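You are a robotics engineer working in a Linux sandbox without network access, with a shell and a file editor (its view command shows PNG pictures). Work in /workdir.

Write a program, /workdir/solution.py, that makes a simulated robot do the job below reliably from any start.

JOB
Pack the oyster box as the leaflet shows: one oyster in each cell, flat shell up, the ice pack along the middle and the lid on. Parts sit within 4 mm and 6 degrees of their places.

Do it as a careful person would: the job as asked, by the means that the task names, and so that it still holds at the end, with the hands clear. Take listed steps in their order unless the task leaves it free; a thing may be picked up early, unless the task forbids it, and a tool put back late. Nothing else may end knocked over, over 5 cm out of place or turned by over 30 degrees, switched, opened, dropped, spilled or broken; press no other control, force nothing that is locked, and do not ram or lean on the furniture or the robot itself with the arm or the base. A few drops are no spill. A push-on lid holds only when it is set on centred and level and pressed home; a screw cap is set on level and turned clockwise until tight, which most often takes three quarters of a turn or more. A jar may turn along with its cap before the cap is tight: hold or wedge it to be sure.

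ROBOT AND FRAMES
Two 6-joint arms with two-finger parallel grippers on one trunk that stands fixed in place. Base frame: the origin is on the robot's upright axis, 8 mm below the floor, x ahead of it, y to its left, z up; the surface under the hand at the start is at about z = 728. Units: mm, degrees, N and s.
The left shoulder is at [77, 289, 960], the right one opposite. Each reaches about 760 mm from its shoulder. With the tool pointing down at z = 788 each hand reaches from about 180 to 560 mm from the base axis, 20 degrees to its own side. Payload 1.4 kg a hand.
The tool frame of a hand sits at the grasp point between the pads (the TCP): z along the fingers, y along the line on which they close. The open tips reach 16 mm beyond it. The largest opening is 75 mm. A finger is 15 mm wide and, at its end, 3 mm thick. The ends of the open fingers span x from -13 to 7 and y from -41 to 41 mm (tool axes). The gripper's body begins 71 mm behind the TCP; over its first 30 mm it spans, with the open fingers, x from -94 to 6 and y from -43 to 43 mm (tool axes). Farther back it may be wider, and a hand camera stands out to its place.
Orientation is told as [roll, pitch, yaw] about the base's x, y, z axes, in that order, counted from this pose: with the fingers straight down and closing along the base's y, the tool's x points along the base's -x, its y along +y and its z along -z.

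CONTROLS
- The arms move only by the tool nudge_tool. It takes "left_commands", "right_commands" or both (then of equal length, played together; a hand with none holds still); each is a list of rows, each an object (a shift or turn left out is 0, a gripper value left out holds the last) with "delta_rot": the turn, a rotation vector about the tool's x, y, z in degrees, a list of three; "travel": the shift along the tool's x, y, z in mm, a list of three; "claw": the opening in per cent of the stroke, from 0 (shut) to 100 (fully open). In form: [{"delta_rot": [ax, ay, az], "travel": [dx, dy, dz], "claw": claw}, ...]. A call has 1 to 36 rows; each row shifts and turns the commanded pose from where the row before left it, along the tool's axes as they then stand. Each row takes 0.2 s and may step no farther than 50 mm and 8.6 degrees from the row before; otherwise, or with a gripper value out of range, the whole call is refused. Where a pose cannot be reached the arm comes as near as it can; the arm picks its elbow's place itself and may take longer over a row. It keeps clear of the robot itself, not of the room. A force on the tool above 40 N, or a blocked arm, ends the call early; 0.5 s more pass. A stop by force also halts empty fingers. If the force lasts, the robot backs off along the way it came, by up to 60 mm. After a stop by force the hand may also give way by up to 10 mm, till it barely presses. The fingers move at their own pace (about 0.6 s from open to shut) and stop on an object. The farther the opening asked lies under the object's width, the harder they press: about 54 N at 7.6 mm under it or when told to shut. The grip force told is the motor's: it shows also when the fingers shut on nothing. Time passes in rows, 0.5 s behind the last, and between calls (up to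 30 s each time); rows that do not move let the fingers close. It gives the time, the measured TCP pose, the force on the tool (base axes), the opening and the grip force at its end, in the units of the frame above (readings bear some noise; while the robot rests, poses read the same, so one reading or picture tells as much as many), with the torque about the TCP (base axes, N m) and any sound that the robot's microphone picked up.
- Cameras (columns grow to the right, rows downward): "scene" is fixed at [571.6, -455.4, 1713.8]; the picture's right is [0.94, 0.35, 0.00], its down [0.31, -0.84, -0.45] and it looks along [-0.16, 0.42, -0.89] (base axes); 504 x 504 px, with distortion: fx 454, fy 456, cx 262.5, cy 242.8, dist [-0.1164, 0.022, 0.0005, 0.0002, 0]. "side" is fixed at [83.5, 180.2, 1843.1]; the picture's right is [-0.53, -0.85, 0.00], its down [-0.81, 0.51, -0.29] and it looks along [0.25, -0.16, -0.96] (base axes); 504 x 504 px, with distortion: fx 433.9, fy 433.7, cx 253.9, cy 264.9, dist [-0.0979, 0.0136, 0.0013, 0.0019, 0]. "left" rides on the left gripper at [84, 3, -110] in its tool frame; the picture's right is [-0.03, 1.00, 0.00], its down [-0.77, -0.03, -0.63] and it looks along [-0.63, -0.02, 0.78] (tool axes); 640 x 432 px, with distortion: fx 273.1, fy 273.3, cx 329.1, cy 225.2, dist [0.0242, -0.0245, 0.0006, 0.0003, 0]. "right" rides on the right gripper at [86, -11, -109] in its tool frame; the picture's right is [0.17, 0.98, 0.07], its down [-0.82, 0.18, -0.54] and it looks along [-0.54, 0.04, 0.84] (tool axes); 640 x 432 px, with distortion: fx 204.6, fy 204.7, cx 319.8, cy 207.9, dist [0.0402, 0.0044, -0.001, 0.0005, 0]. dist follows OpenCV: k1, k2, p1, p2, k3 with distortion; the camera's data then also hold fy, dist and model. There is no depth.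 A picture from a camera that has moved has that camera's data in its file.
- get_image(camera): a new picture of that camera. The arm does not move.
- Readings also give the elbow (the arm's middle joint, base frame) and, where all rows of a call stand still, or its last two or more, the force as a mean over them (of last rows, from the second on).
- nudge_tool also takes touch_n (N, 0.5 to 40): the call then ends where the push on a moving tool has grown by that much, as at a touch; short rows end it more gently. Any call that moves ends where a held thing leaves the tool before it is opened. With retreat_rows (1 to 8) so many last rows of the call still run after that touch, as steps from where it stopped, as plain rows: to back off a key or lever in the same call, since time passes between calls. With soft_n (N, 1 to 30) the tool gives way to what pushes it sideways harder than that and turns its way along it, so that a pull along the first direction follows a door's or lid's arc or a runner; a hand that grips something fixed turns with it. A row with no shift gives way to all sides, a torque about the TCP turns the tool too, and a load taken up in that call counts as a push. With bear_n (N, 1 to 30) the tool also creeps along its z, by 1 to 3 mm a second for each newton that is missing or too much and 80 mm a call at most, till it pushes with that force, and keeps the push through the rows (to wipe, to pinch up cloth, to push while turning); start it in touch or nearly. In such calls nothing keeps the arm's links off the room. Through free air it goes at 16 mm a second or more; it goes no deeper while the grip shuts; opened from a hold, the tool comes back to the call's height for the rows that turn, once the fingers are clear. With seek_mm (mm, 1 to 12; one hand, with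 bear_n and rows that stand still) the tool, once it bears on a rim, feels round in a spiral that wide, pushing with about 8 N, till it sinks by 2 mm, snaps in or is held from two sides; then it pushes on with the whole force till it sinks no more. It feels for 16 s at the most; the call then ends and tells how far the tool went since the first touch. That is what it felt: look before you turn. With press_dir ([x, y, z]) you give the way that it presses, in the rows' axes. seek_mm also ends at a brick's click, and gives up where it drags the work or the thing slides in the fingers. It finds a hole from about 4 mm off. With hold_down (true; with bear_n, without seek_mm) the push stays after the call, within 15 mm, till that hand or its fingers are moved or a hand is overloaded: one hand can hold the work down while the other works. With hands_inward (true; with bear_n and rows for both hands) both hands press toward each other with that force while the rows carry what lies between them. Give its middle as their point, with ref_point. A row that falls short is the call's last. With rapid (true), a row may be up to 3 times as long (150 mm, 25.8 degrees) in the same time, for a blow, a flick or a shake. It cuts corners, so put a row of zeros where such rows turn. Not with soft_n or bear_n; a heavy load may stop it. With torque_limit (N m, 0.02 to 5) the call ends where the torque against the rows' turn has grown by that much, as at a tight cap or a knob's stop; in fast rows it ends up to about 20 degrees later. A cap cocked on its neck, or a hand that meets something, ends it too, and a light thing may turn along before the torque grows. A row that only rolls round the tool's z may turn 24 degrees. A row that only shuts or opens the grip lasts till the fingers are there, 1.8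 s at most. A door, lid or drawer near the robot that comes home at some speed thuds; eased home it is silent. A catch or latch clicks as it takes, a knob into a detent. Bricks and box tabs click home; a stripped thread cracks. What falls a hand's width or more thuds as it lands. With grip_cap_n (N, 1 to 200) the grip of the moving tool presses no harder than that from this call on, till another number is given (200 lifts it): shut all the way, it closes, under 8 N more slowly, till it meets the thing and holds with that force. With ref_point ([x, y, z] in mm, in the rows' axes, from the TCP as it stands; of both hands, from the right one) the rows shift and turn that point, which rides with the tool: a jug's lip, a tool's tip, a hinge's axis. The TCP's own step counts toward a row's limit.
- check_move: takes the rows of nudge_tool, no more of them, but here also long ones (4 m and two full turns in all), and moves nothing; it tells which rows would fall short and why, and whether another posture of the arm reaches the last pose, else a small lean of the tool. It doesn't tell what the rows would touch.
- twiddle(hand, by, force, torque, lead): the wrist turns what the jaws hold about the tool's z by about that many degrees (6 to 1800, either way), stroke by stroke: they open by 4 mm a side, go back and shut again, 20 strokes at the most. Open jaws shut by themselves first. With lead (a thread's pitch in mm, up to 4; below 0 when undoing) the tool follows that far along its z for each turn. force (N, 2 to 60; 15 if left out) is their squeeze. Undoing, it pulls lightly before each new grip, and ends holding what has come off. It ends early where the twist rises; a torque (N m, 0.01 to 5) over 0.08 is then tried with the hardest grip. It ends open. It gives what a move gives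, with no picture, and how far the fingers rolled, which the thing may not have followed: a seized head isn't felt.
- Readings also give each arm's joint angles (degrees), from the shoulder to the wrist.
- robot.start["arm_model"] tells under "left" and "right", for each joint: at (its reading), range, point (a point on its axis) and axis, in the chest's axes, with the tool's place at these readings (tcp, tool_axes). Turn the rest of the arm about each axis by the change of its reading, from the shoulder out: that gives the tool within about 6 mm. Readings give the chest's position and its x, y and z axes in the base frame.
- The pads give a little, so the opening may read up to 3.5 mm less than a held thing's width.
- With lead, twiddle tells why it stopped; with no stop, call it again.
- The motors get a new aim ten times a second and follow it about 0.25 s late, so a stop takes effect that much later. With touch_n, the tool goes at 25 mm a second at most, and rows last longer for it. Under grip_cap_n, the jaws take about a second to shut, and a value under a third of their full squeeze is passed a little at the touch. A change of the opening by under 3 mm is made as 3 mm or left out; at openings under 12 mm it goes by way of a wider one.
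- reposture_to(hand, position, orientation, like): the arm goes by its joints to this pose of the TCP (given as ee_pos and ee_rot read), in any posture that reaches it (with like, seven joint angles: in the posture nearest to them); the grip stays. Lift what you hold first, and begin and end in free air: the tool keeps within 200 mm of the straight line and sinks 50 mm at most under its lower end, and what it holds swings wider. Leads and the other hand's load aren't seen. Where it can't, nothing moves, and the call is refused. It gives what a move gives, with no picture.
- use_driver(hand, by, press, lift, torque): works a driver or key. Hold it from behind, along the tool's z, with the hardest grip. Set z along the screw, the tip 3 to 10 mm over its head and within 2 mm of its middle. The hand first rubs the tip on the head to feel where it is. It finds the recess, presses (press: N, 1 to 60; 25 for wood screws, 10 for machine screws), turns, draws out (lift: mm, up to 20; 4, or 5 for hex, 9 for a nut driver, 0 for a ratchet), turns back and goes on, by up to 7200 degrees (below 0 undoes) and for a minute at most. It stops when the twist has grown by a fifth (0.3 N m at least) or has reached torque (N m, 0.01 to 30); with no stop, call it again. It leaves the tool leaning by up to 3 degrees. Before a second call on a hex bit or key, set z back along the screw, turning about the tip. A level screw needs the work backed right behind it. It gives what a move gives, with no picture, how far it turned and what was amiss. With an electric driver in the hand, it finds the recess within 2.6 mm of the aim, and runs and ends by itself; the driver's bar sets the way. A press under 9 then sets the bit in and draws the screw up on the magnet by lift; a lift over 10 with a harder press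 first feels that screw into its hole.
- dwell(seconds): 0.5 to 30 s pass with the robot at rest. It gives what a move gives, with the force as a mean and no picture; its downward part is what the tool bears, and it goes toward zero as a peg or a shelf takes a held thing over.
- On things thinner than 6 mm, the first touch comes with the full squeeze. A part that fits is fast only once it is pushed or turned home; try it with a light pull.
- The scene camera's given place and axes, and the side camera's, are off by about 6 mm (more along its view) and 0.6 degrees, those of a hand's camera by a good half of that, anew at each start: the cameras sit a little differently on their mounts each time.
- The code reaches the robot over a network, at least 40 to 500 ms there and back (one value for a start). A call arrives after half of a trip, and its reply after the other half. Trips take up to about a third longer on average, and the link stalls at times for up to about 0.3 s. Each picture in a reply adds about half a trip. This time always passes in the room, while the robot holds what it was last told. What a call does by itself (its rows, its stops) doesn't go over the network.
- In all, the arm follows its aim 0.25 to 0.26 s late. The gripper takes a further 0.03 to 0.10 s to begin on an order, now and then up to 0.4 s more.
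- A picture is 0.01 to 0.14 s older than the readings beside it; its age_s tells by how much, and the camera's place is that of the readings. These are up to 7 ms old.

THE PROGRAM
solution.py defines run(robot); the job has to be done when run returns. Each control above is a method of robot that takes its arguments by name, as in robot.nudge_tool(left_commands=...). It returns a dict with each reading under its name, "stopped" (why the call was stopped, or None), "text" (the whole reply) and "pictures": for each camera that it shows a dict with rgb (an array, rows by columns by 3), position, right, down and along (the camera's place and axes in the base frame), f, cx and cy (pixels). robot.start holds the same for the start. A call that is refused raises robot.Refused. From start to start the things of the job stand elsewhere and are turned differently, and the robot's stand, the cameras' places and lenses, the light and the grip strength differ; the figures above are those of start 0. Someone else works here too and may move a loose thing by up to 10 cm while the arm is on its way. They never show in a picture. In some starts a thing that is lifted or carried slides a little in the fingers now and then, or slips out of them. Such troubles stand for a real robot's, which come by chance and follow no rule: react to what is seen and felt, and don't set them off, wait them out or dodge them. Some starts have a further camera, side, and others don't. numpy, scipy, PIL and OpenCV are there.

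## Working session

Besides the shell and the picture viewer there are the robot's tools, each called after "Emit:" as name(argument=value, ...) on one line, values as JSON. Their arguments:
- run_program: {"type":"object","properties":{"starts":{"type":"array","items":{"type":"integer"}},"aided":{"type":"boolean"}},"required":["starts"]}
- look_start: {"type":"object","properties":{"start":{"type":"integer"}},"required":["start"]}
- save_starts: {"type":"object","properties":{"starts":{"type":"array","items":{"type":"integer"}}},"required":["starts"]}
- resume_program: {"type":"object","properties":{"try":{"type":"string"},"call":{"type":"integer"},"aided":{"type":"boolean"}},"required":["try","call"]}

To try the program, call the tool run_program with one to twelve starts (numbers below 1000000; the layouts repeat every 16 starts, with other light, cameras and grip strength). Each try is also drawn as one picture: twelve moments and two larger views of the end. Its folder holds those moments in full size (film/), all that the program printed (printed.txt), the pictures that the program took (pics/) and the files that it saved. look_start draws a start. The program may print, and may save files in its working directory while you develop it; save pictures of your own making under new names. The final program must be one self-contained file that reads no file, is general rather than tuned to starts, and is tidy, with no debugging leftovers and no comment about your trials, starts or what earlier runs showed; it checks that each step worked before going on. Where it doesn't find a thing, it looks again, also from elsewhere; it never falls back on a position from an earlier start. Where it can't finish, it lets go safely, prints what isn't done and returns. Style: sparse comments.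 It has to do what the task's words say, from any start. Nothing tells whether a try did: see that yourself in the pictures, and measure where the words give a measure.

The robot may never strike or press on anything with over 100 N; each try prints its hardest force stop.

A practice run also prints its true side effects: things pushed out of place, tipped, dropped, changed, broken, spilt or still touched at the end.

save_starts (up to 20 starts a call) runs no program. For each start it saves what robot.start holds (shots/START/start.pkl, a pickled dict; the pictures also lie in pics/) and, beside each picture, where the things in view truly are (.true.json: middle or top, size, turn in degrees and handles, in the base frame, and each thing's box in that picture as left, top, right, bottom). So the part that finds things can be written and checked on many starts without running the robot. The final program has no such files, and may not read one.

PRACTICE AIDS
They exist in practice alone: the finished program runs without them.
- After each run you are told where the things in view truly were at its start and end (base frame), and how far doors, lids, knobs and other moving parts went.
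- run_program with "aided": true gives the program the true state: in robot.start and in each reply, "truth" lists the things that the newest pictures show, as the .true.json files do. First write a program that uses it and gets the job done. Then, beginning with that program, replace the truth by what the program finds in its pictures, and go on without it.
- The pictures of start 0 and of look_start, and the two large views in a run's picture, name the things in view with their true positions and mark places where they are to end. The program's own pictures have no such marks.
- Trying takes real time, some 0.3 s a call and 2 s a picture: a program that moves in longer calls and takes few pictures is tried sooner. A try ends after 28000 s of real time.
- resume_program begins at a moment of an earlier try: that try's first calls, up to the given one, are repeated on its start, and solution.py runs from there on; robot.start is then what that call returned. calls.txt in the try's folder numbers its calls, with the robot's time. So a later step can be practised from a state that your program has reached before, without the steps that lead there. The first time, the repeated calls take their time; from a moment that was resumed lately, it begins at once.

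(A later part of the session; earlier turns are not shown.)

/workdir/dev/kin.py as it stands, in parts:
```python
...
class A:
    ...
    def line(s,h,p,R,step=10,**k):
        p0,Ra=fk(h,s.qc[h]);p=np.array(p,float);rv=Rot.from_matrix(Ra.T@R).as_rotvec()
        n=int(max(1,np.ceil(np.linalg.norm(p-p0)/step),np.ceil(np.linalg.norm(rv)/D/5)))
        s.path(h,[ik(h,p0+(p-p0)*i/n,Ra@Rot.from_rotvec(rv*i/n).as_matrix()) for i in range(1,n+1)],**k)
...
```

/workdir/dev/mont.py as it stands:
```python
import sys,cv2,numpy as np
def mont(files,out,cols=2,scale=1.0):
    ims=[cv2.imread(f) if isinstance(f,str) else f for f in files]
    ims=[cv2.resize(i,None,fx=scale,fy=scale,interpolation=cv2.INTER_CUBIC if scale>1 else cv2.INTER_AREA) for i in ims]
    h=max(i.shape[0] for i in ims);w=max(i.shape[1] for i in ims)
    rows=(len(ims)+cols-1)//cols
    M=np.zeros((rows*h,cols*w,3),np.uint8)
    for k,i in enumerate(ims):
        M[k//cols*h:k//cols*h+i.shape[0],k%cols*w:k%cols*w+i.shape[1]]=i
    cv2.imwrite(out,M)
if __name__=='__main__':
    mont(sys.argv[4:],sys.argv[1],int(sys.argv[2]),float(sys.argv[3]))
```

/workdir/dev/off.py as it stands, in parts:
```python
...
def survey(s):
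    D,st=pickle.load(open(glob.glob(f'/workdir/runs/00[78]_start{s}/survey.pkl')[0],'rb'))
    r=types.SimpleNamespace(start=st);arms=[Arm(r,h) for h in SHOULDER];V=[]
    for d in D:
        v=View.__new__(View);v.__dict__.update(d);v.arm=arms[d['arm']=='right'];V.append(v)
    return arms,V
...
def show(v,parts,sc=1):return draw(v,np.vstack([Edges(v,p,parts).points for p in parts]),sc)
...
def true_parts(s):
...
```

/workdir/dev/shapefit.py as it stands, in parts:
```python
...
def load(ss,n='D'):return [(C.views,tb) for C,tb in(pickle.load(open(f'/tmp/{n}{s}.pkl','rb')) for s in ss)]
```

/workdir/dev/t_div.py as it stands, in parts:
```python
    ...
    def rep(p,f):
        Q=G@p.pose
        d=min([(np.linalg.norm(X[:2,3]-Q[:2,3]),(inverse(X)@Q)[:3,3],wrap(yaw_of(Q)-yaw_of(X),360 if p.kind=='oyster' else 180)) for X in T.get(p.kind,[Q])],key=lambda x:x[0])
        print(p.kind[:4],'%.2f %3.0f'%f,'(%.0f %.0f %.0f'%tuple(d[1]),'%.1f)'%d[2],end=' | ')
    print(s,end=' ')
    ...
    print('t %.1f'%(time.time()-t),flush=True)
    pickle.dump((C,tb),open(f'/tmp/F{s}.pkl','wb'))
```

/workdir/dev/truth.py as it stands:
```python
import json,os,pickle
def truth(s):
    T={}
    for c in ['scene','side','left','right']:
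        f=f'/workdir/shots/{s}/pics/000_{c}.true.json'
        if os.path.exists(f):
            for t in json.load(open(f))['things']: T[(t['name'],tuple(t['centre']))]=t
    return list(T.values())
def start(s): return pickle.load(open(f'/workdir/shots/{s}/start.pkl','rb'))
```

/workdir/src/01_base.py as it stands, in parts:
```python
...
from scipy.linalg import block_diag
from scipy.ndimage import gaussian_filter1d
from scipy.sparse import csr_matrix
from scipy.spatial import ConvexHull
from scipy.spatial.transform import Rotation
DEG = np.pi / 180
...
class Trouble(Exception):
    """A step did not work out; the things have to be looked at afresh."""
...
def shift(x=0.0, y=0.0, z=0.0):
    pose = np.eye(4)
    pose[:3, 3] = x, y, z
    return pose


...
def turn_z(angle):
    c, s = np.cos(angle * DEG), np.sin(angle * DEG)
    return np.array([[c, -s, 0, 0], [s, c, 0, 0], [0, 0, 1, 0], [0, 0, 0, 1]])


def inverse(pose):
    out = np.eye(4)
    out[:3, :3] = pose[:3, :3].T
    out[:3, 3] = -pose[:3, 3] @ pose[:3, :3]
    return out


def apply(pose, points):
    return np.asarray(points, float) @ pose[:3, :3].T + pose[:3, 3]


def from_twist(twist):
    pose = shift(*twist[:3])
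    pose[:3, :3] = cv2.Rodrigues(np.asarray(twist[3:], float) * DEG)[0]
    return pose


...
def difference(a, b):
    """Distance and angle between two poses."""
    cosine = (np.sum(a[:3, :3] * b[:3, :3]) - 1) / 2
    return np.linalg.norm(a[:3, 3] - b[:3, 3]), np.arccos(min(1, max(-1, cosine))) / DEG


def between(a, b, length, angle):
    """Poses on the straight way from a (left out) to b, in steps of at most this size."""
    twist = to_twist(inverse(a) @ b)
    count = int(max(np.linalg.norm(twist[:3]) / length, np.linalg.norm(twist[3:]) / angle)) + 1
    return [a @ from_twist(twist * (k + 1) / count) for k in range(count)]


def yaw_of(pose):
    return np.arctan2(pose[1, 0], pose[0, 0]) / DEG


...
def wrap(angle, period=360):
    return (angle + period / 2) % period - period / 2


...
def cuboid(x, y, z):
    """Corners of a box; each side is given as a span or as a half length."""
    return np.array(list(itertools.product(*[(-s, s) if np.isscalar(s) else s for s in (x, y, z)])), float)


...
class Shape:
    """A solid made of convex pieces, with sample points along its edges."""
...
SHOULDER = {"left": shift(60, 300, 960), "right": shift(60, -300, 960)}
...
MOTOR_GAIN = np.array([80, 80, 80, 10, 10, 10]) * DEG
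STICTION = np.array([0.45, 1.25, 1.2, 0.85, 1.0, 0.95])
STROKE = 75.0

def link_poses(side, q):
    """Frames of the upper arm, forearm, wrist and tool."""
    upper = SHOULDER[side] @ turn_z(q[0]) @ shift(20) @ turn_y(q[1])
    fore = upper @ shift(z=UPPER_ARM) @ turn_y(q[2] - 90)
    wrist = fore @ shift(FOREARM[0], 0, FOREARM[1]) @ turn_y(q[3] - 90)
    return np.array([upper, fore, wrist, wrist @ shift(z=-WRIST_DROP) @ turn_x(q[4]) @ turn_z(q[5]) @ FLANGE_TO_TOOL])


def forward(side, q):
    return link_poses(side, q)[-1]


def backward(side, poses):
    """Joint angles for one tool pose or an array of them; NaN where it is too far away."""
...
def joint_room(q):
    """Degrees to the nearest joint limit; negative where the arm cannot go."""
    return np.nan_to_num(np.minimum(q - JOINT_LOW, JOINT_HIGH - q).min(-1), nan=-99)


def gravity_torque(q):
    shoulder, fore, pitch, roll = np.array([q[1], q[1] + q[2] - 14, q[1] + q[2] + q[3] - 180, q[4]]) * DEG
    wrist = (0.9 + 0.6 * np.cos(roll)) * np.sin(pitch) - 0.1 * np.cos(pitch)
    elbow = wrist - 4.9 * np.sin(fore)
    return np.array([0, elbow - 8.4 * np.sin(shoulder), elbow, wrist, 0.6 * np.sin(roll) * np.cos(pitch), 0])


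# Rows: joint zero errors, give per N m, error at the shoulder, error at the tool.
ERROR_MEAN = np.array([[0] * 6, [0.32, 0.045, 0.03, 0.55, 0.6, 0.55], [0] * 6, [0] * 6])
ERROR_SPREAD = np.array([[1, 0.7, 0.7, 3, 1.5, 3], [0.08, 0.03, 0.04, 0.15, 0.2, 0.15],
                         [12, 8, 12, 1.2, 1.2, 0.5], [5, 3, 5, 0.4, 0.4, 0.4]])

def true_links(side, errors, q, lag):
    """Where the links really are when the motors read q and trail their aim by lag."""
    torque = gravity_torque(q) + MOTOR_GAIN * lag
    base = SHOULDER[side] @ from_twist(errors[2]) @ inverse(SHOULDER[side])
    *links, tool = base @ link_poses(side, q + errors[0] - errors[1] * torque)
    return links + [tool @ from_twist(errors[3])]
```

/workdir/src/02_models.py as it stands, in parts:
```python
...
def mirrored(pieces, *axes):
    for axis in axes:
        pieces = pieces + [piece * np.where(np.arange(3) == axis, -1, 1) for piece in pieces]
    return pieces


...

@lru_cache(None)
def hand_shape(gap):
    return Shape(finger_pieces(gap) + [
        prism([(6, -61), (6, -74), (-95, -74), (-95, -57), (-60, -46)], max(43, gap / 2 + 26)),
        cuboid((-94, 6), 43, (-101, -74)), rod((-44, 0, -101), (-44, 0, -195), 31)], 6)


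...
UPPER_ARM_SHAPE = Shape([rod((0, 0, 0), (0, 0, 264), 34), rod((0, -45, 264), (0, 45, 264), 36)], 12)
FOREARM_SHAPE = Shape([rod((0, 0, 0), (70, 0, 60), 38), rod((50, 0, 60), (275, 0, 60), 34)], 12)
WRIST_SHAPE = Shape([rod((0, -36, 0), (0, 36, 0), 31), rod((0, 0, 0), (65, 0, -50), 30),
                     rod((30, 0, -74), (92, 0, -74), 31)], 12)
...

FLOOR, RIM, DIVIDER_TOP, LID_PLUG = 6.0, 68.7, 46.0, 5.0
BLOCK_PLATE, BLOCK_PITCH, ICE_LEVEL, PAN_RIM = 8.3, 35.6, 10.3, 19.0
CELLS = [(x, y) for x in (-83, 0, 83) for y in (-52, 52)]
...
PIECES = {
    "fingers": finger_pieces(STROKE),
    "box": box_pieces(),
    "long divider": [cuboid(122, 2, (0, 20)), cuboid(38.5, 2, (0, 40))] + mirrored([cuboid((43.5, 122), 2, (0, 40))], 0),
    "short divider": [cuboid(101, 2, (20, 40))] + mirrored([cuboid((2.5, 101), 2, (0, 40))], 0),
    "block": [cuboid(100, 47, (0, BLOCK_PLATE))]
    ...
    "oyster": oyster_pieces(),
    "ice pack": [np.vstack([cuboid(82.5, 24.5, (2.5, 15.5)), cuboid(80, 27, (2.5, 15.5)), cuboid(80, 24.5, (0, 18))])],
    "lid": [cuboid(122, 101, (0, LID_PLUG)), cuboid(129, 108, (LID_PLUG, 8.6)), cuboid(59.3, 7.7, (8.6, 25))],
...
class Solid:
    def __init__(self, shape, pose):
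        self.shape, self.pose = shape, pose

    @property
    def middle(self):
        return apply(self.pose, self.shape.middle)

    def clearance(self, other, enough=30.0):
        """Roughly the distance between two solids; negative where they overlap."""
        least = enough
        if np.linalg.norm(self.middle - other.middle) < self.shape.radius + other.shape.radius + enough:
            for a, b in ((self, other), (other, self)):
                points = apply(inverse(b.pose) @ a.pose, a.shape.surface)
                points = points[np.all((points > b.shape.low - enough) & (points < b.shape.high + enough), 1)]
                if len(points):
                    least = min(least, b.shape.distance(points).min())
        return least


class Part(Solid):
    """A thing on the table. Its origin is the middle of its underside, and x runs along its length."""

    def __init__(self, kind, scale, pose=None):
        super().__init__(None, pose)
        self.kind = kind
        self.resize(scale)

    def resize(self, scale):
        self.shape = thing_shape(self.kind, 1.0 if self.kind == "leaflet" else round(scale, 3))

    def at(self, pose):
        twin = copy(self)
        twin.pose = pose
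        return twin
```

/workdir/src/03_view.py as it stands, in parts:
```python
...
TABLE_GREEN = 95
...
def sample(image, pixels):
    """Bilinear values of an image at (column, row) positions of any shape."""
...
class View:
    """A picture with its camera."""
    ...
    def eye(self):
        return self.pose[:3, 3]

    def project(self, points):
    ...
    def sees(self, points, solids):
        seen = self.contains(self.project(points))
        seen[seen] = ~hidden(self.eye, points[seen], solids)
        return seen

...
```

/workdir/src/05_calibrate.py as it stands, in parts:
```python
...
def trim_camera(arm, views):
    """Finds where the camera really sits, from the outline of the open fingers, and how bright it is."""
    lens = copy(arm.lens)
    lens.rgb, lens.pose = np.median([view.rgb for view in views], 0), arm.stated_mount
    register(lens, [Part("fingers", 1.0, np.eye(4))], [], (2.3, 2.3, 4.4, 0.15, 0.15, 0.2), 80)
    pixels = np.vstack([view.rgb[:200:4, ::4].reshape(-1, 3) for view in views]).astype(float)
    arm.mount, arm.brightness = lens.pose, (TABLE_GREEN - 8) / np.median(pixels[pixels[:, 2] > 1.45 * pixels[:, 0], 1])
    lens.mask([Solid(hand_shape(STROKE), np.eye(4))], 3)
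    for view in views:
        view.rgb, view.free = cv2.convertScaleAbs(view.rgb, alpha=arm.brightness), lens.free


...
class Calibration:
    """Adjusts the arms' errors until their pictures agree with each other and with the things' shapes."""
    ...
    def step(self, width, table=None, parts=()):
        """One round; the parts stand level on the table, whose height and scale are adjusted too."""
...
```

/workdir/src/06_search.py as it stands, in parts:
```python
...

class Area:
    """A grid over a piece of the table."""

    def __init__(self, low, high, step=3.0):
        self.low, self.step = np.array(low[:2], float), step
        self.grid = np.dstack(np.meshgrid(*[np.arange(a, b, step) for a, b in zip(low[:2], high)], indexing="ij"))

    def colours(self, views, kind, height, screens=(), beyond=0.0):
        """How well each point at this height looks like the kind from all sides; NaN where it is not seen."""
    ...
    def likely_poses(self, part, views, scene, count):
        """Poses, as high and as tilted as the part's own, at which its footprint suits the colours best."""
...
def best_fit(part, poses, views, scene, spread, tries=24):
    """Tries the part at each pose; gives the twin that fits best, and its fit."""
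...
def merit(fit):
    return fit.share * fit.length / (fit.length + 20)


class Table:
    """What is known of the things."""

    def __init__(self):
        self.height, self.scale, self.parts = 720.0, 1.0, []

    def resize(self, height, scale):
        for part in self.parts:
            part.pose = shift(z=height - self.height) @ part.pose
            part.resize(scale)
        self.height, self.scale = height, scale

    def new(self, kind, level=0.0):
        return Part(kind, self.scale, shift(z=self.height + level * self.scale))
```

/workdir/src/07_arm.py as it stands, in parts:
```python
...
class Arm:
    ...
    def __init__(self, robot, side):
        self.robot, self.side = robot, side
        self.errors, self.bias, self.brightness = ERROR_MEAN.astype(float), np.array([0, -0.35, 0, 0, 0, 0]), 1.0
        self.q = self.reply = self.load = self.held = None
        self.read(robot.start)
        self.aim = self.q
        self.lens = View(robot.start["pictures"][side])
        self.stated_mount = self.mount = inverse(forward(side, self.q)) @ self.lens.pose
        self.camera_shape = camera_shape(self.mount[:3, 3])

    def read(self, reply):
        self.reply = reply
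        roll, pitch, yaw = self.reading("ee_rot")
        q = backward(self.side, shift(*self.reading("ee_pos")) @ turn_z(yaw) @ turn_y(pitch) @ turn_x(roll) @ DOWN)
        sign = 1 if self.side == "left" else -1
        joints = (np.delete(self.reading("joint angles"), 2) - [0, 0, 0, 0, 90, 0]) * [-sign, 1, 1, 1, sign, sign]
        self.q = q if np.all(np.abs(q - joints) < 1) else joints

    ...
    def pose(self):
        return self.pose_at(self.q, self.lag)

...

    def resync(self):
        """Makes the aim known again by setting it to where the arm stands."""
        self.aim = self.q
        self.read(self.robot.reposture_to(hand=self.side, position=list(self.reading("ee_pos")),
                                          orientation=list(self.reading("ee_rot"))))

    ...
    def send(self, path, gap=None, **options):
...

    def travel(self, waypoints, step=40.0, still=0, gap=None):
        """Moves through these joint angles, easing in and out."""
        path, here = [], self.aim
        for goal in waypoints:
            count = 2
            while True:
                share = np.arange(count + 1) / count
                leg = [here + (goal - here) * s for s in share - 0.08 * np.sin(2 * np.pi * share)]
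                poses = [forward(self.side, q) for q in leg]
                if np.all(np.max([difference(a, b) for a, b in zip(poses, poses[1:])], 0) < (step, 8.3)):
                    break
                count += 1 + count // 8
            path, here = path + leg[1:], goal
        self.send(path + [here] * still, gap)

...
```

```bash
cd /workdir/dev && export OMP_NUM_THREADS=1 OPENBLAS_NUM_THREADS=1 && cat > t_rest.py <<'E'
from off import *
def level(x,y,a,z=.01):return (x,y,z,.01,.01,a)
ims=[]
for s in map(int,sys.argv[1:]):
    C,tb=pickle.load(open(f'/tmp/F{s}.pkl','rb'));tb.resize(tb.height,tb.scale);V=C.views;T=true_parts(s);A=Area((0,-520),(950,800),4);t=time.time();k=tb.scale
    B=T['box'][0];G=B@turn_z(180*round((yaw_of(tb.parts[0].pose)-yaw_of(B))/180))@inverse(tb.parts[0].pose)
    def rep(p,f):
        Q=G@p.pose
        d=min([(np.linalg.norm(X[:2,3]-Q[:2,3]),(inverse(X)@Q)[:3,3],wrap(yaw_of(Q)-yaw_of(X),360 if p.kind in('oyster','leaflet') else 180)) for X in T.get(p.kind,[Q])],key=lambda x:x[0])
        print(p.kind[:2],'%.2f %3.0f'%f,'(%.0f'%d[0],'%.0f)'%d[2],end=' | ')
    print(s,end=' ')
    p=tb.new('leaflet');X=Area((450,-300),(1000,700),10).likely_poses(p,V,tb.parts,3)
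    X=[x@turn_z(180*(x[0,1]<0)) for x in X]
    p,f=best_fit(p,X,V,tb.parts,level(15,15,4),40);rep(p,f);tb.parts.append(p)
    p=tb.new('oyster',ICE_LEVEL/k);R=[best_fit(p,[X,X@turn_z(180)],V,tb.parts,level(3,3,8)) for X in A.likely_poses(p,V,tb.parts,10)]
    for p,f in sorted(R,key=lambda r:-merit(r[1])):
        if f.share>0 and all(p.clearance(o)>-4 for o in tb.parts):rep(p,f);tb.parts.append(p)
    print('t %.1f'%(time.time()-t),flush=True)
    pickle.dump((C,tb),open(f'/tmp/G{s}.pkl','wb'))
E
(python3 t_rest.py 16 17 18 19 20 21 22 23 > /tmp/a.txt &  python3 t_rest.py 24 25 26 27 28 29 30 31 > /tmp/b.txt; wait); cat /tmp/a.txt /tmp/b.txt | sed 's/| oy//g'
```

```text
16 le 0.91 381 (0 0)  0.99 445 (2 1)  0.99 410 (2 1)  0.99 341 (2 0)  0.99 336 (2 -0)  0.99 325 (2 2)  0.99 298 (1 1)  0.56 195 (300 -82)  0.48 235 (297 41) | t 3.2
17 le 0.88 310 (0 0)  0.97 493 (2 0)  0.97 433 (3 -0)  0.96 468 (3 -1)  0.97 365 (4 0)  0.94 537 (2 -1)  0.92 463 (3 -0)  0.55  43 (909 -126)  0.50  47 (798 -13)  0.42  79 (259 132) | t 3.1
18 le 0.87 341 (0 0)  0.97 334 (2 -1)  0.94 477 (1 2)  0.94 446 (2 -0)  0.94 442 (2 -1)  0.94 423 (1 1)  0.90 404 (1 6)  0.36  49 (725 -131) | t 3.1
19 le 0.85 582 (1 1)  0.98 548 (0 -1)  0.96 534 (2 0)  0.96 445 (1 1)  0.96 399 (1 -0)  0.96 300 (1 -1)  0.92 517 (1 -1)  0.55  30 (668 -104)  0.49  33 (611 26)  0.49  23 (751 133) | t 3.0
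20 le 0.88 334 (0 0)  0.99 433 (3 -0)  0.98 430 (5 1)  0.99 370 (4 0)  0.98 377 (2 2)  0.98 409 (3 0)  0.98 368 (3 0) | t 3.2
21 le 0.82 620 (6 1)  0.98 411 (3 1)  0.97 409 (2 -1)  0.96 478 (1 1)  0.98 306 (2 -0)  0.96 420 (1 -0)  0.97 221 (1 0)  0.39  38 (612 180) | t 2.9
22 le 0.84 423 (5 0)  0.99 401 (1 -1)  0.99 303 (2 -1)  0.97 297 (1 -1)  0.95 333 (1 1)  0.94 424 (1 -0)  0.93 269 (4 15)  0.62  21 (740 -95)  0.39  43 (743 179) | t 2.9
23 le 0.87 457 (5 1)  0.95 453 (3 1)  0.93 596 (3 0)  0.92 586 (2 0)  0.89 538 (4 -2)  0.88 370 (2 -0)  0.83 434 (11 14)  0.59  44 (663 52)  0.52  43 (751 -101) | t 3.3
24 le 0.87 566 (2 1)  0.97 477 (1 -1)  0.97 449 (1 -1)  0.96 408 (1 -0)  0.96 383 (1 -1)  0.94 498 (0 -1)  0.94 441 (1 0)  0.47  24 (597 151)  0.21  98 (296 73) | t 3.4
25 le 0.88 551 (4 0)  0.85 376 (4 -1)  0.65 201 (31 -163)  0.53  19 (768 -64)  0.30  77 (125 21)  0.24  92 (130 -4)  0.29  31 (694 -179)  0.11  26 (193 92) | t 2.5
26 le 0.83 329 (0 0)  0.98 527 (0 0)  0.98 503 (1 0)  0.99 416 (1 1)  0.99 370 (0 1)  0.98 366 (1 -0)  0.98 344 (0 1) | t 3.1
27 le 0.83 260 (0 0)  0.98 392 (1 0)  0.96 540 (1 0)  0.96 521 (1 1)  0.96 420 (1 2)  0.96 413 (1 1)  0.95 488 (1 0)  0.33  36 (802 -89)  0.29  50 (428 108)  0.27  38 (744 95)  0.16  42 (303 -114) | t 3.1
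28 le 0.90 597 (1 -0)  0.99 503 (4 -1)  0.99 456 (2 1)  0.98 498 (3 -1)  0.99 424 (3 -1)  0.98 339 (2 0)  0.96 421 (2 -0) | t 3.1
29 le 0.91 600 (1 0)  0.97 523 (3 -1)  0.98 370 (3 -1)  0.98 406 (4 -0)  0.97 442 (3 0)  0.96 399 (4 -1)  0.98 313 (3 0)  0.57  41 (175 -68)  0.48  45 (195 -69) | t 2.9
30 le 0.92 365 (4 1)  0.98 512 (2 1)  0.98 515 (1 0)  0.98 417 (2 1)  0.97 433 (1 0)  0.98 338 (2 1)  0.97 342 (1 1)  0.37  32 (762 -10) | t 3.3
31 le 0.80 584 (2 0)  0.98 548 (1 -0)  0.97 458 (2 -1)  0.96 507 (2 1)  0.95 502 (1 -1)  0.97 310 (2 -0)  0.93 327 (2 -0)  0.39  30 (626 51)  0.25  36 (737 -137) | t 3.1
```

```bash
cd /workdir/dev && export OMP_NUM_THREADS=1 OPENBLAS_NUM_THREADS=1 && ls ../runs/008_start25; python3 - <<'E'
from off import *
s=25
C,tb=pickle.load(open(f'/tmp/E{s}.pkl','rb'));tb.resize(tb.height,tb.scale);V=C.views
mont([show(V[i],tb.parts,.6) for i in(0,2,12,13,14,15,16,17,21)],'/workdir/v/a.png',3)
E
```

```text
calls.txt
film
film.png
out.txt
panel.png
pics
printed.txt
solution.py
survey.pkl
texts.txt
```

View /workdir/v/a.png

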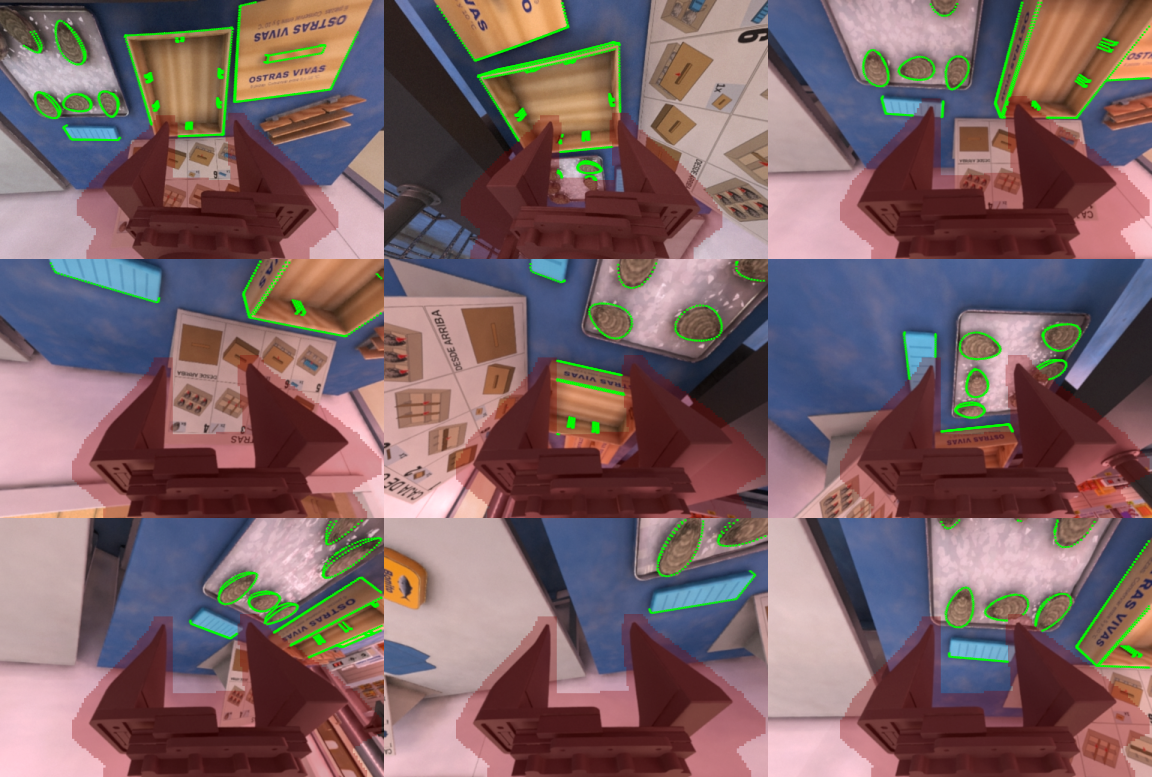

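```bash
cd /workdir/dev && export OMP_NUM_THREADS=1 OPENBLAS_NUM_THREADS=1 && cat > t_col.py <<'E'
from off import *
for s in range(16,32):
    C,tb=pickle.load(open(f'/tmp/E{s}.pkl','rb'));tb.resize(tb.height,tb.scale);V=C.views;k=tb.scale
    leaf=[p for p in pickle.load(open(f'/tmp/G{s}.pkl','rb'))[1].parts if p.kind=='leaflet'][0]
    r=np.random.default_rng(0).uniform(-1,1,(200,3));oy=tb.parts[3:]
    c=np.mean([o.pose[:3,3] for o in oy],0)
    P={'box':apply(tb.parts[0].pose,r*(90,70,0)+(0,0,7)),'oy':np.vstack([apply(o.pose,r[:40]*(20,14,0)+(0,0,28)) for o in oy]),'ice':c+r*(70,70,0),'leaf':apply(leaf.pose,r*(200,0,0)+(0,-111,6)),'pack':apply(tb.parts[2].pose,r*(70,20,0)+(0,0,20))}
    print(s,end=' ')
    for a in C.arms:
        for n,p in P.items():
            if a.side=='left' and n in('pack','leaf'):continue
            col=np.vstack([sample(v.rgb,v.project(p[v.sees(p,tb.parts)])) for v in V if v.arm is a])+8.
            m=np.median(col,0);print(n,'%3d %5.2f %5.2f'%(m[1],np.log(m[0]/m[1]),np.log(m[1]/m[2])),end='|')
        print('|',end='')
    print()
E
python3 t_col.py
```

```text
16 box 144  0.18  0.31|oy 115  0.04  0.08|ice 151  0.01 -0.05||box 153  0.21  0.40|oy 118  0.07  0.20|ice 154 -0.01  0.00|leaf 155  0.04  0.04|pack 149 -0.54 -0.13||
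17 box 189  0.33  0.40|oy 159  0.19  0.22|ice 178  0.17  0.08||box 177  0.34  0.46|oy 147  0.11  0.29|ice 155  0.07  0.05|leaf 154  0.13  0.07|pack 203 -0.50 -0.20||
18 box 159  0.41  0.33|oy 121  0.20  0.22|ice 197  0.13 -0.01||box 159  0.32  0.32|oy 118  0.12  0.23|ice 192  0.01 -0.02|leaf 156  0.07 -0.01|pack 180 -0.53 -0.23||
19 box 134  0.24  0.40|oy 124  0.04  0.19|ice 160  0.00  0.02||box 132  0.28  0.35|oy 125  0.08  0.09|ice 148  0.02 -0.14|leaf 163  0.09 -0.06|pack 176 -0.59 -0.33||
20 box 143  0.16  0.46|oy 117  0.06  0.19|ice 174  0.00  0.01||box 135  0.26  0.36|oy 117  0.13  0.14|ice 169  0.07 -0.04|leaf 133  0.11 -0.01|pack 181 -0.36 -0.23||
21 box 158  0.35  0.42|oy 143  0.13  0.07|ice 198  0.06 -0.07||box 155  0.31  0.54|oy 136  0.12  0.15|ice 186  0.05 -0.03|leaf 167  0.13  0.02|pack 187 -0.50 -0.22||
22 box 148  0.29  0.37|oy 109  0.13  0.24|ice 204  0.03  0.05||box 146  0.24  0.27|oy 105  0.12  0.21|ice 196  0.03  0.04|leaf 142  0.06  0.04|pack 155 -0.42 -0.14||
23 box 138  0.45  0.33|oy 122  0.21  0.21|ice 145  0.16  0.02||box 145  0.35  0.34|oy 126  0.08  0.24|ice 145  0.03  0.04|leaf 166  0.09  0.03|pack 183 -0.65 -0.14||
24 box 136  0.21  0.44|oy 104  0.10  0.19|ice 150  0.05  0.04||box 122  0.31  0.34|oy  97  0.20  0.12|ice 147  0.12 -0.05|leaf 145  0.18 -0.03|pack 144 -0.41 -0.17||
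25 box 150  0.25  0.31|oy 117  0.13  0.14|ice 195  0.06 -0.05||box 136  0.39  0.30|oy 106  0.26  0.15|ice 177  0.17 -0.05|leaf 125  0.22  0.00|pack 179 -0.43 -0.17||
26 box 146  0.18  0.31|oy 127  0.05  0.09|ice 186  0.05 -0.04||box 131  0.18  0.30|oy 117  0.06  0.13|ice 175  0.00 -0.06|leaf 138  0.06 -0.02|pack 150 -0.42 -0.21||
27 
numpy/_core/fromnumeric.py:3860: RuntimeWarning: Mean of empty slice.
  return _methods._mean(a, axis=axis, dtype=dtype,
numpy/_core/_methods.py:136: RuntimeWarning: invalid value encountered in divide
  ret = um.true_divide(
Traceback (most recent call last):
  File "/workdir/dev/t_col.py", line 13, in <module>
    m=np.median(col,0);print(n,'%3d %5.2f %5.2f'%(m[1],np.log(m[0]/m[1]),np.log(m[1]/m[2])),end='|')
                               ~~~~~~~~~~~~~~~~~^~~~~~~~~~~~~~~~~~~~~~~~~~~~~~~~~~~~~~~~~~~
ValueError: cannot convert float NaN to integer
```

```bash
cd /workdir/dev && export OMP_NUM_THREADS=1 OPENBLAS_NUM_THREADS=1 && python3 - <<'E'
p='../src/05_calibrate.py';s=open(p).read()
s=s.replace('''from the outline of the open fingers, and how bright it is."""''','''from the outline of the open fingers, and evens out its colours."""''')
s=s.replace('''    pixels = np.vstack([view.rgb[:200:4, ::4].reshape(-1, 3) for view in views]).astype(float)
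    arm.mount, arm.brightness = lens.pose, (TABLE_GREEN - 8) / np.median(pixels[pixels[:, 2] > 1.45 * pixels[:, 0], 1])
''','''    pixels = np.vstack([view.rgb[:200:4, ::4].reshape(-1, 3) for view in views]) + 1.0
    white = np.median(pixels[(pixels.min(1) > 0.75 * pixels.max(1)) & (pixels[:, 1] > 100)], 0)
    blue = np.median(pixels[pixels[:, 2] > 1.45 * pixels[:, 0]], 0)
    arm.mount, arm.gains = lens.pose, np.diag(white[1] / white * (TABLE_GREEN - 8) / blue[1])
''')
s=s.replace("cv2.convertScaleAbs(view.rgb, alpha=arm.brightness)","cv2.transform(view.rgb, arm.gains)")
open(p,'w').write(s)
p='t_col.py';s=open(p).read()
s=s.replace("    leaf=[","""    arms,W=survey(s)
    for a in arms:trim_camera(a,[v for v in W if v.arm is a])
    for v,w in zip(V,W):v.rgb=w.rgb
    leaf=[""").replace("m=np.median(col,0);","m=np.median(col,0) if len(col) else np.ones(3);").replace("if a.side=='left' and n in('pack','leaf')","if n=='leaf' or a.side=='left' and n in('pack','ice')").replace("'leaf':","'tab':apply(tb.parts[2].pose,r*(130,60,0)),'leaf':")
open(p,'w').write(s)
E
python3 t_col.py
```

```text
16 box 142  0.13  0.33|oy 114 -0.02  0.11|tab  89 -0.33 -0.36||box 151  0.20  0.39|oy 116  0.06  0.19|ice 152 -0.02  0.00|tab  97 -0.33 -0.32|pack 148 -0.55 -0.13||
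17 box 186  0.30  0.52|oy 157  0.07  0.36|tab  98 -0.20 -0.33||box 174  0.29  0.37|oy 145  0.05  0.21|ice 153  0.01 -0.03|tab  94 -0.24 -0.53|pack 200 -0.55 -0.27||
18 box 158  0.28  0.50|oy 119  0.10  0.37|tab 104 -0.11 -0.30||box 157  0.32  0.30|oy 117  0.11  0.22|ice 189  0.01 -0.03|tab  93 -0.15 -0.55|pack 178 -0.54 -0.24||
19 box 133  0.15  0.36|oy 122 -0.03  0.15|tab 106 -0.39 -0.52||box 130  0.30  0.42|oy 124  0.10  0.18|ice 146  0.03 -0.06|tab  99 -0.30 -0.56|pack 174 -0.56 -0.24||
20 box 141  0.19  0.57|oy 116  0.07  0.30|tab  89 -0.36 -0.25||box 133  0.20  0.38|oy 115  0.08  0.15|ice 167  0.01 -0.02|tab  95 -0.38 -0.35|pack 179 -0.42 -0.21||
21 box 156  0.22  0.45|oy 141  0.01  0.10|tab 100 -0.36 -0.54||box 153  0.30  0.51|oy 134  0.11  0.12|ice 184  0.04 -0.06|tab  94 -0.19 -0.56|pack 184 -0.51 -0.26||
22 box 147  0.20  0.38|oy 108  0.05  0.23|tab  99 -0.23 -0.44||box 145  0.22  0.22|oy 104  0.10  0.16|ice 194  0.01 -0.02|tab  93 -0.18 -0.43|pack 154 -0.43 -0.19||
23 box 136  0.27  0.31|oy 121  0.03  0.20|tab 100 -0.22 -0.23||box 143  0.33  0.27|oy 124  0.07  0.18|ice 143  0.02 -0.03|tab 100 -0.31 -0.39|pack 181 -0.66 -0.20||
24 box 134  0.14  0.43|oy 103  0.03  0.19|tab  96 -0.22 -0.26||box 121  0.19  0.39|oy  96  0.09  0.17|ice 145  0.01  0.00|tab  90 -0.18 -0.35|pack 142 -0.51 -0.12||
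25 box 148  0.13  0.30|oy 116  0.00  0.13|tab  95 -0.33 -0.39||box 134  0.24  0.30|oy 105  0.11  0.17|ice 175  0.02 -0.04|tab  91 -0.29 -0.34|pack 177 -0.57 -0.16||
26 box 145  0.10  0.41|oy 125 -0.02  0.17|tab  99 -0.25 -0.26||box 129  0.18  0.35|oy 116  0.04  0.19|ice 173 -0.01  0.00|tab  96 -0.22 -0.30|pack 149 -0.43 -0.15||
27 box   1  0.00  0.00|oy 146  0.06  0.31|tab 109 -0.14 -0.11||box   1  0.00  0.00|oy 127  0.04  0.29|ice 178 -0.00  0.11|tab 101 -0.22 -0.22|pack 186 -0.46 -0.10||
28 box 145  0.15  0.24|oy 116 -0.04  0.14|tab 113 -0.60 -0.34||box 133  0.25  0.25|oy 102  0.07  0.16|ice 173  0.02 -0.02|tab  98 -0.49 -0.32|pack 162 -0.39 -0.15||
29 box 163  0.23  0.33|oy 137 -0.01  0.10|tab 105 -0.30 -0.50||box 149  0.32  0.24|oy 126  0.10  0.07|ice 167  0.03 -0.05|tab  97 -0.13 -0.42|pack 210 -0.38 -0.18||
30 box 165  0.19  0.48|oy 142  0.03  0.35|tab  89 -0.30 -0.30||box 162  0.23  0.30|oy 141  0.09  0.22|ice 172  0.02 -0.03|tab  84 -0.29 -0.53|pack 182 -0.49 -0.12||
31 box 171  0.21  0.32|oy 139  0.06  0.17|tab 110 -0.04 -0.28||box 146  0.29  0.36|oy 130  0.12  0.19|ice 176  0.02 -0.02|tab  85 -0.28 -0.39|pack 185 -0.57 -0.25||
```

```bash
cd /workdir && export OMP_NUM_THREADS=1 OPENBLAS_NUM_THREADS=1 && python3 - <<'E'
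p='src/01_base.py';s=open(p).read()
a=s.index('def gravity_torque');b=s.index('# Rows: joint zero')
s=s[:a]+'''def gravity_torque(q):
    shoulder, fore, pitch = np.moveaxis(np.cumsum(q[..., 1:4], -1) - (0, 14, 180), -1, 0) * DEG
    roll = q[..., 4] * DEG
    wrist = (0.9 + 0.6 * np.cos(roll)) * np.sin(pitch) - 0.1 * np.cos(pitch)
    elbow = wrist - 4.9 * np.sin(fore)
    none = np.zeros_like(roll)
    return np.stack([none, elbow - 8.4 * np.sin(shoulder), elbow, wrist, 0.6 * np.sin(roll) * np.cos(pitch), none], -1)


'''+s[b:]
a=s.index('def true_links')
s=s[:a]+'''def shoulder_error(side, errors):
    return SHOULDER[side] @ from_twist(errors[2]) @ inverse(SHOULDER[side])


def true_links(side, errors, q, lag=0.0):
    """Where the links really are when the motors read q and trail their aim by lag."""
    torque = gravity_torque(q) + MOTOR_GAIN * lag
    *links, tool = shoulder_error(side, errors) @ link_poses(side, q + errors[0] - errors[1] * torque)
    return links + [tool @ from_twist(errors[3])]
'''
s=s.replace("STICTION = np.array([0.45, 1.25, 1.2, 0.85, 1.0, 0.95])\nSTROKE = 75.0","STROKE, FINGER_TIP = 75.0, 14.5")
s=s.replace('''def inverse(pose):''','''def raised(pose, height):
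    return shift(z=height) @ pose


def inverse(pose):''')
s=s.replace("from scipy.ndimage import gaussian_filter1d\n","from scipy.ndimage import gaussian_filter1d\nfrom scipy.optimize import linear_sum_assignment\n")
open(p,'w').write(s)

p='src/02_models.py';s=open(p).read()
s=s.replace('''@lru_cache(None)
def thing_shape''','''def pan_pieces(x, y):
    return mirrored([cuboid((x - 8, x), y, (0, PAN_RIM))], 0) + mirrored([cuboid(x, (y - 8, y), (0, PAN_RIM))], 1)


@lru_cache(None)
def thing_shape''')
s=s.replace('''
FLOOR, RIM''','''TOP_SHAPE = Shape([cuboid((0, 1400), 1200, (-100, 0))], 2000)

FLOOR, RIM''',1)
s=s.replace('''        self.shape = thing_shape(self.kind, 1.0 if self.kind == "leaflet" else round(scale, 3))
''','''        if self.kind in PIECES:
            self.shape = thing_shape(self.kind, 1.0 if self.kind == "leaflet" else round(scale, 3))
''')
open(p,'w').write(s)

p='src/06_search.py';s=open(p).read()
a=s.index('class Table:')
s=s[:a]+'''def convincing(fit):
    return fit.share > 0.72 and fit.length > 25


def level(along, across, yaw, height=0.01, tilt=0.01):
    """The doubt about the pose of a thing that stands about level."""
    return along, across, height, tilt, tilt, yaw


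class Table:
    """What is known of the things."""

    def __init__(self):
        self.height, self.scale, self.parts = 720.0, 1.0, []

    def resize(self, height, scale):
        for part in self.parts:
            part.pose = raised(part.pose, height - self.height)
            part.resize(scale)
        self.height, self.scale = height, scale

    def new(self, kind, height=0.0):
        return Part(kind, self.scale, shift(z=self.height + height))

    def every(self, kind):
        return [part for part in self.parts if kind in part.kind]

    def the(self, kind):
        return self.every(kind)[0]

    def without(self, *parts):
        return [part for part in self.parts if part not in parts]

    def add(self, part, fit):
        if not convincing(fit):
            raise Trouble(f"the {part.kind} was not found")
        self.parts.append(part)

    def find_box(self, views):
        """The box also tells the table's height and the size of the things."""
        found = []
        for self.scale in np.arange(0.91, 1.07, 0.03):
            box = self.new("box")
            poses = Area(*WORK_AREA, 5).likely_poses(box, views, [], 2)
            found.append((best_fit(box, poses, views, [], level(6, 6, 2, 8, 0.5)), self.scale))
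        (box, fit), self.scale = max(found, key=lambda entry: merit(entry[0][1]))
        if fit.share < 0.5:
            raise Trouble("the box was not found")
        box.pose = shift(*box.pose[:3, 3]) @ turn_z(yaw_of(box.pose))
        self.height, self.parts = box.pose[2, 3], [box]

    def find(self, kind, views):
        part = self.new(kind)
        poses = Area(*WORK_AREA).likely_poses(part, views, self.parts, 3)
        self.add(*best_fit(part, poses, views, self.parts, level(4, 4, 2)))

    def find_leaflet(self, views):
        part = self.new("leaflet")
        poses = Area((450, -300), (1000, 700), 10).likely_poses(part, views, self.parts, 3)
        facing = [pose @ turn_z(180 * (pose[0, 1] < 0)) for pose in poses]
        part, fit = best_fit(part, facing, views, self.parts, level(15, 15, 4), 40)
        self.add(part, Fit(fit.share + 0.15, fit.length))

    def find_dividers(self, views):
        group, rows = self.new("dividers", BLOCK_PLATE * self.scale), []
        for pose, yaw in itertools.product(Area(*WORK_AREA, 5).likely_poses(group, views, self.parts, 2), (0, 180)):
            row = [Part(kind, self.scale, pose @ turn_z(yaw) @ shift(y=slot * BLOCK_PITCH * self.scale))
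                   for kind, slot in (("long divider", -1), ("short divider", 0), ("short divider", 1))]
            total = 0
            for k, part in enumerate(row):
                beside_block = [part.pose @ shift(0, -12, -BLOCK_PLATE * self.scale)] * (k == 0)
                row[k], fit = best_fit(part, [part.pose] + beside_block, views, self.parts + row[:k] + row[k + 1:],
                                       level(10, 6, 3), 60)
                total += merit(fit)
            rows.append((total, row))
        row = max(rows, key=lambda entry: entry[0])[1]
        return row + [Part("block", self.scale, raised(row[1].pose, -BLOCK_PLATE * self.scale))]

    def find_oysters(self, views):
        part = self.new("oyster", ICE_LEVEL)
        found = [best_fit(part, [pose @ turn_z(yaw) for yaw in (-15, 15, 165, 195)], views, self.parts, level(4, 4, 10))
                 for pose in Area(*WORK_AREA, 4).likely_poses(part, views, self.parts, 12)]
        for part, fit in sorted(found, key=lambda entry: -merit(entry[1])):
            if len(self.every("oyster")) < len(CELLS) and all(part.clearance(other) > -4 for other in self.parts):
                self.add(part, fit)
        if len(self.every("oyster")) < len(CELLS):
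            raise Trouble("not all oysters were found")

    def find_pan(self, views, points):
        """The pan is the patch of ice around these points."""
        area = Area(points.min(0) - 150, points.max(0)[:2] + 150)
        ice = area.colours(views, "ice", self.height + ICE_LEVEL, self.without(*self.every("pan"))) > 0.45
        for part in self.parts:
            if part.kind in ("oyster", "ice pack") and abs(part.pose[2, 3] - self.height - ICE_LEVEL) < 4:
                ice |= covers(apply(part.pose, part.shape.corners), area.grid)
        labels = cv2.connectedComponents(cv2.morphologyEx(ice.astype(np.uint8), cv2.MORPH_OPEN, np.ones((5, 5))))[1]
        counts = np.bincount(labels[covers(points, area.grid)], minlength=2)[1:]
        (x, y), (length, width), yaw = cv2.minAreaRect(area.grid[labels == 1 + counts.argmax()].astype(np.float32))
        if not 170 < min(length, width) <= max(length, width) < 340:
            raise Trouble("the ice pan was not found")
        pan = Part("pan", 1.0, shift(x, y, self.height) @ turn_z(yaw))
        pan.shape = Shape(pan_pieces(length / 2 + 7, width / 2 + 7), 8)
        self.parts = self.without(*self.every("pan")) + [pan]
'''
s=s.replace('''class Area:''','''WORK_AREA = (0, -520), (950, 800)


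def covers(corners, points, margin=0.0):
    """Whether the points lie, seen from above, this far within the hull of the corners."""
    sides = ConvexHull(corners[:, :2]).equations
    return np.max(points[..., :2] @ sides[:, :2].T + sides[:, 2], -1) < -margin


class Area:''')
open(p,'w').write(s)

p='src/07_arm.py';s=open(p).read()
s=s.replace('''        self.errors, self.bias, self.brightness = ERROR_MEAN.astype(float), np.array([0, -0.35, 0, 0, 0, 0]), 1.0
''','''        self.errors, self.trim, self.gains = ERROR_MEAN.astype(float), np.zeros((2, 6)), np.eye(3)
        self.home = np.array([25.0 if side == "left" else -25.0, 10, 90, 70, 0, 0])
''')
a=s.index('    @property\n    def lag');b=s.index('    def resync')
s=s[:a]+'''    @property
    def lag(self):
        return self.aim - self.q

    @property
    def angles(self):
        """What the motors would read here if they pulled against nothing but gravity."""
        return self.q - self.errors[1] * MOTOR_GAIN * self.lag

    @property
    def pose(self):
        return self.pose_at(self.angles)

    def pose_at(self, q):
        return true_links(self.side, self.errors, q)[-1]

    def solve(self, poses):
        """The angles at which the hand truly has these poses."""
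        stated = inverse(shoulder_error(self.side, self.errors)) @ poses @ inverse(from_twist(self.errors[3]))
        q = backward(self.side, stated) - self.errors[0]
        return q + self.errors[1] * gravity_torque(q)

    def solids(self, q=None, gap=None):
        """Upper arm, forearm, wrist, hand, camera and what the hand holds."""
        links = true_links(self.side, self.errors, self.angles if q is None else q)
        hand = hand_shape(int(np.clip(round(self.gap if gap is None else gap), 0, STROKE)))
        shapes = UPPER_ARM_SHAPE, FOREARM_SHAPE, WRIST_SHAPE, hand, self.camera_shape
        load = [self.load.at(links[-1] @ self.held)] if self.load else []
        return [Solid(shape, pose) for shape, pose in zip(shapes, links + links[-1:])] + load

'''+s[b:]
a=s.index('    def travel')
s=s[:a]+'''    def lead(self, q, way):
        """How far the aim has to run ahead of joints that turn this way (-1 to 1) against their friction."""
        load = abs(gravity_torque(q)[1])
        ahead = self.trim[0] + [0.5, 0.37 + 0.07 * load, 1.0, 0.8, 0.77, 0.64]
        behind = self.trim[1] - [0.5, 0.21 * load, 1.0, 0.8, 0.77, 0.64]
        return (ahead + behind) / 2 + way * (ahead - behind) / 2

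    def follow(self, path, still=2, gap=None):
        """Takes the joints through these angles and lets them come to rest; gives the way that each went last."""
        path = np.array([self.angles, *path])
        if np.min(joint_room(path[1:])) < 0:
            raise Trouble(f"the {self.side} arm does not reach there")
        way, rows = np.zeros(6), []
        for before, q in zip(path, path[1:]):
            way = np.where(np.abs(q - before) > 0.06 / len(path), np.sign(q - before), way)
            rows += [before + self.lead(q, way)] * (not rows) + [q + self.lead(q, way)]
        self.send(rows + rows[-1:] * still + [path[-1] + self.lead(path[-1], 0)], gap)
        return way

    def travel(self, waypoints, step=40.0, gap=None):
        """Moves through these joint angles, easing in and out."""
        path, here = [], self.angles
        for goal in waypoints:
            count = 2
            while True:
                share = np.arange(count + 1) / count
                leg = [here + (goal - here) * s for s in share - 0.12 * np.sin(2 * np.pi * share)]
                poses = [forward(self.side, q) for q in leg]
                if np.all(np.max([difference(a, b) for a, b in zip(poses, poses[1:])], 0) < (step, 8.2)):
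                    break
                count += 1 + count // 8
            path, here = path + leg[1:], goal
        self.follow(path, 2, gap)

    def steer(self, pose, step=8.0, gap=None):
        """Moves the hand in a straight line."""
        return self.follow(self.solve(np.array(between(self.pose, pose, step, 3))), gap=gap)

    def settle(self, pose, tolerance=1.0, rounds=5):
        """Brings the hand, in free air, accurately to a pose, and learns the joints' friction from the misses."""
        for _ in range(rounds):
            distance, angle = difference(self.pose, pose)
            if distance < tolerance and angle < 0.5 * tolerance:
                break
            way = self.steer(pose)
            miss = np.clip(self.solve(pose) - self.angles, -0.4, 0.4)
            self.trim = np.clip(self.trim + 0.6 * miss * [way > 0, way < 0], -0.6, 0.6)

    def set_gap(self, gap):
        self.send([self.aim], gap)

    def picture(self):
        view = View(self.robot.get_image(camera=self.side)["pictures"][self.side])
        q = backward(self.side, view.pose @ inverse(self.stated_mount))
        if np.all(np.abs(q - self.q) < 3):
            self.q = q
        view.arm, view.q, view.lag, view.pose = self, self.q, self.lag, self.pose @ self.mount
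        view.rgb = cv2.transform(view.rgb, self.gains)
        return view
'''
open(p,'w').write(s)
E
cd dev; cat > t_all.py <<'E'
from off import *
for s in map(int,sys.argv[1:]):
    t=time.time();arms,V=survey(s);T=true_parts(s)
    for a in arms:trim_camera(a,[v for v in V if v.arm is a])
    C=Calibration(arms,V);tb=Table()
    for w in(20,12,8,4,2,1,.7,.5,.5):C.step(w)
    try:
        tb.find_box(V)
        for w in(2,1.5,1,.7):C.step(w,tb,tb.parts)
        tb.find('lid',V);tb.find('ice pack',V)
        for w in(2,1.5,1,.7,.6):C.step(w,tb,tb.parts)
        tb.find_leaflet(V);tb.parts+=tb.find_dividers(V);tb.find_oysters(V);tb.find_pan(V,np.array([p.middle for p in tb.every('oyster')]))
    except Trouble as e:print(s,e)
    B=T['box'][0];G=B@turn_z(180*round((yaw_of(tb.parts[0].pose)-yaw_of(B))/180))@inverse(tb.parts[0].pose);T['pan']=T['ice pan']
    print(s,'%.3f'%(tb.scale/T['k']),end=' ')
    for p in tb.parts[1:]:
        Q=G@p.pose
        print(p.kind[:2],'%.0f/%.0f'%min([(np.linalg.norm(X[:2,3]-Q[:2,3]),wrap(yaw_of(Q)-yaw_of(X),{'oyster':360,'pan':90}.get(p.kind,180))) for X in T.get(p.kind,[Q])]),end=' ')
    print(np.sort(p.shape.high[:2]*2).round(),[sorted(t['size'][:2]) for t in truth(s) if t['name']=='ice pan'][0],'t %.0f'%(time.time()-t),flush=True)
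    for a in arms:a.robot=None;a.reply={k:v for k,v in a.reply.items() if k!='pictures'}
    pickle.dump((C,tb),open(f'/tmp/G{s}.pkl','wb'))
E
(python3 t_all.py 16 17 18 19 20 21 22 23 > /tmp/a.txt &  python3 t_all.py 24 25 26 27 28 29 30 31 > /tmp/b.txt; wait); cat /tmp/a.txt /tmp/b.txt | sed 's/oy //g'
```

```text
16 1.001 li 2/0 ic 3/1 le 0/0 lo 4/0 sh 5/0 sh 6/0 bl 5/0 2/1 2/0 2/0 2/1 1/1 2/1 pa 3/1 [227. 263.] [224.0, 259.0] t 26
17 1.004 li 2/-0 ic 3/-0 le 0/0 lo 1/-1 sh 5/-1 sh 4/-0 bl 5/-1 2/-1 3/-1 2/-1 2/-1 4/-1 4/1 pa 3/-0 [257. 276.] [255.0, 260.0] t 27
18 1.004 li 2/0 ic 3/1 le 0/0 lo 0/0 sh 3/0 sh 5/-1 bl 3/0 2/1 2/0 1/3 2/-1 1/2 2/1 pa 1/-0 [240. 291.] [228.0, 287.0] t 26
19 0.998 li 3/0 ic 2/0 le 2/1 lo 2/0 sh 2/0 sh 3/-0 bl 2/0 2/0 0/-1 1/1 2/0 1/-1 1/-0 pa 2/-0 [227. 270.] [226.0, 270.0] t 26
20 1.007 li 2/-0 ic 4/-1 le 0/0 lo 1/-0 sh 50/-0 sh 1/-0 bl 50/-0 4/3 3/-0 4/1 2/2 3/-0 3/0 pa 4/-0 [242. 277.] [236.0, 271.0] t 27
21 1.000 li 2/0 ic 2/0 le 6/1 lo 2/1 sh 2/1 sh 3/1 bl 2/1 2/0 3/1 1/2 2/0 1/0 1/-0 pa 2/0 [235. 296.] [232.0, 293.0] t 25
22 1.004 li 2/1 ic 2/-0 le 5/0 lo 2/0 sh 2/0 sh 3/1 bl 2/0 1/-0 1/0 2/-0 1/-0 1/1 1/0 pa 8/0 [251. 280.] [240.0, 271.0] t 27
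23 1.003 li 2/0 ic 2/0 le 6/1 lo 4/1 sh 5/0 sh 5/1 bl 5/0 3/1 3/-1 1/1 3/1 1/-0 2/1 pa 2/0 [240. 268.] [237.0, 261.0] t 28
24 0.998 li 2/0 ic 2/0 le 2/1 lo 2/-0 sh 2/0 sh 2/0 bl 2/0 2/-0 1/2 1/-1 1/-1 1/0 1/-1 pa 3/-0 [253. 266.] [254.0, 261.0] t 27
25 the lid was not found
25 0.978 [253. 266.] [250.0, 271.0] t 14
26 0.998 li 0/-0 ic 0/0 le 0/0 lo 2/0 sh 3/1 sh 4/0 bl 3/1 0/1 1/1 1/1 0/1 1/-0 0/1 pa 2/1 [228. 281.] [225.0, 275.0] t 27
27 0.997 li 2/0 ic 1/0 le 0/0 lo 8/0 sh 8/0 sh 7/1 bl 0/0 2/0 1/-0 1/-0 2/0 2/1 2/-0 pa 4/0 [234. 269.] [232.0, 262.0] t 28
28 1.002 li 2/-0 ic 3/-0 le 2/-0 lo 2/-1 sh 2/-0 sh 13/3 bl 2/-0 3/-1 2/0 3/-1 3/-1 1/-3 2/-0 pa 3/-0 [254. 284.] [253.0, 283.0] t 26
29 0.996 li 3/-0 ic 3/-0 le 2/0 lo 6/-1 sh 3/0 sh 3/-1 bl 3/0 4/0 3/-1 3/-0 4/0 3/-1 4/-1 pa 4/-0 [251. 269.] [249.0, 261.0] t 25
30 1.002 li 1/0 ic 2/0 le 4/1 lo 3/0 sh 5/0 sh 5/0 bl 5/0 1/1 2/0 1/0 1/1 2/0 1/-1 pa 2/0 [251. 265.] [248.0, 261.0] t 29
31 1.000 li 3/-0 ic 3/-0 le 2/0 lo 7/-0 sh 3/0 sh 3/0 bl 3/0 1/-0 2/-1 1/-1 2/1 2/0 1/-0 pa 3/0 [243. 303.] [240.0, 297.0] t 27
```

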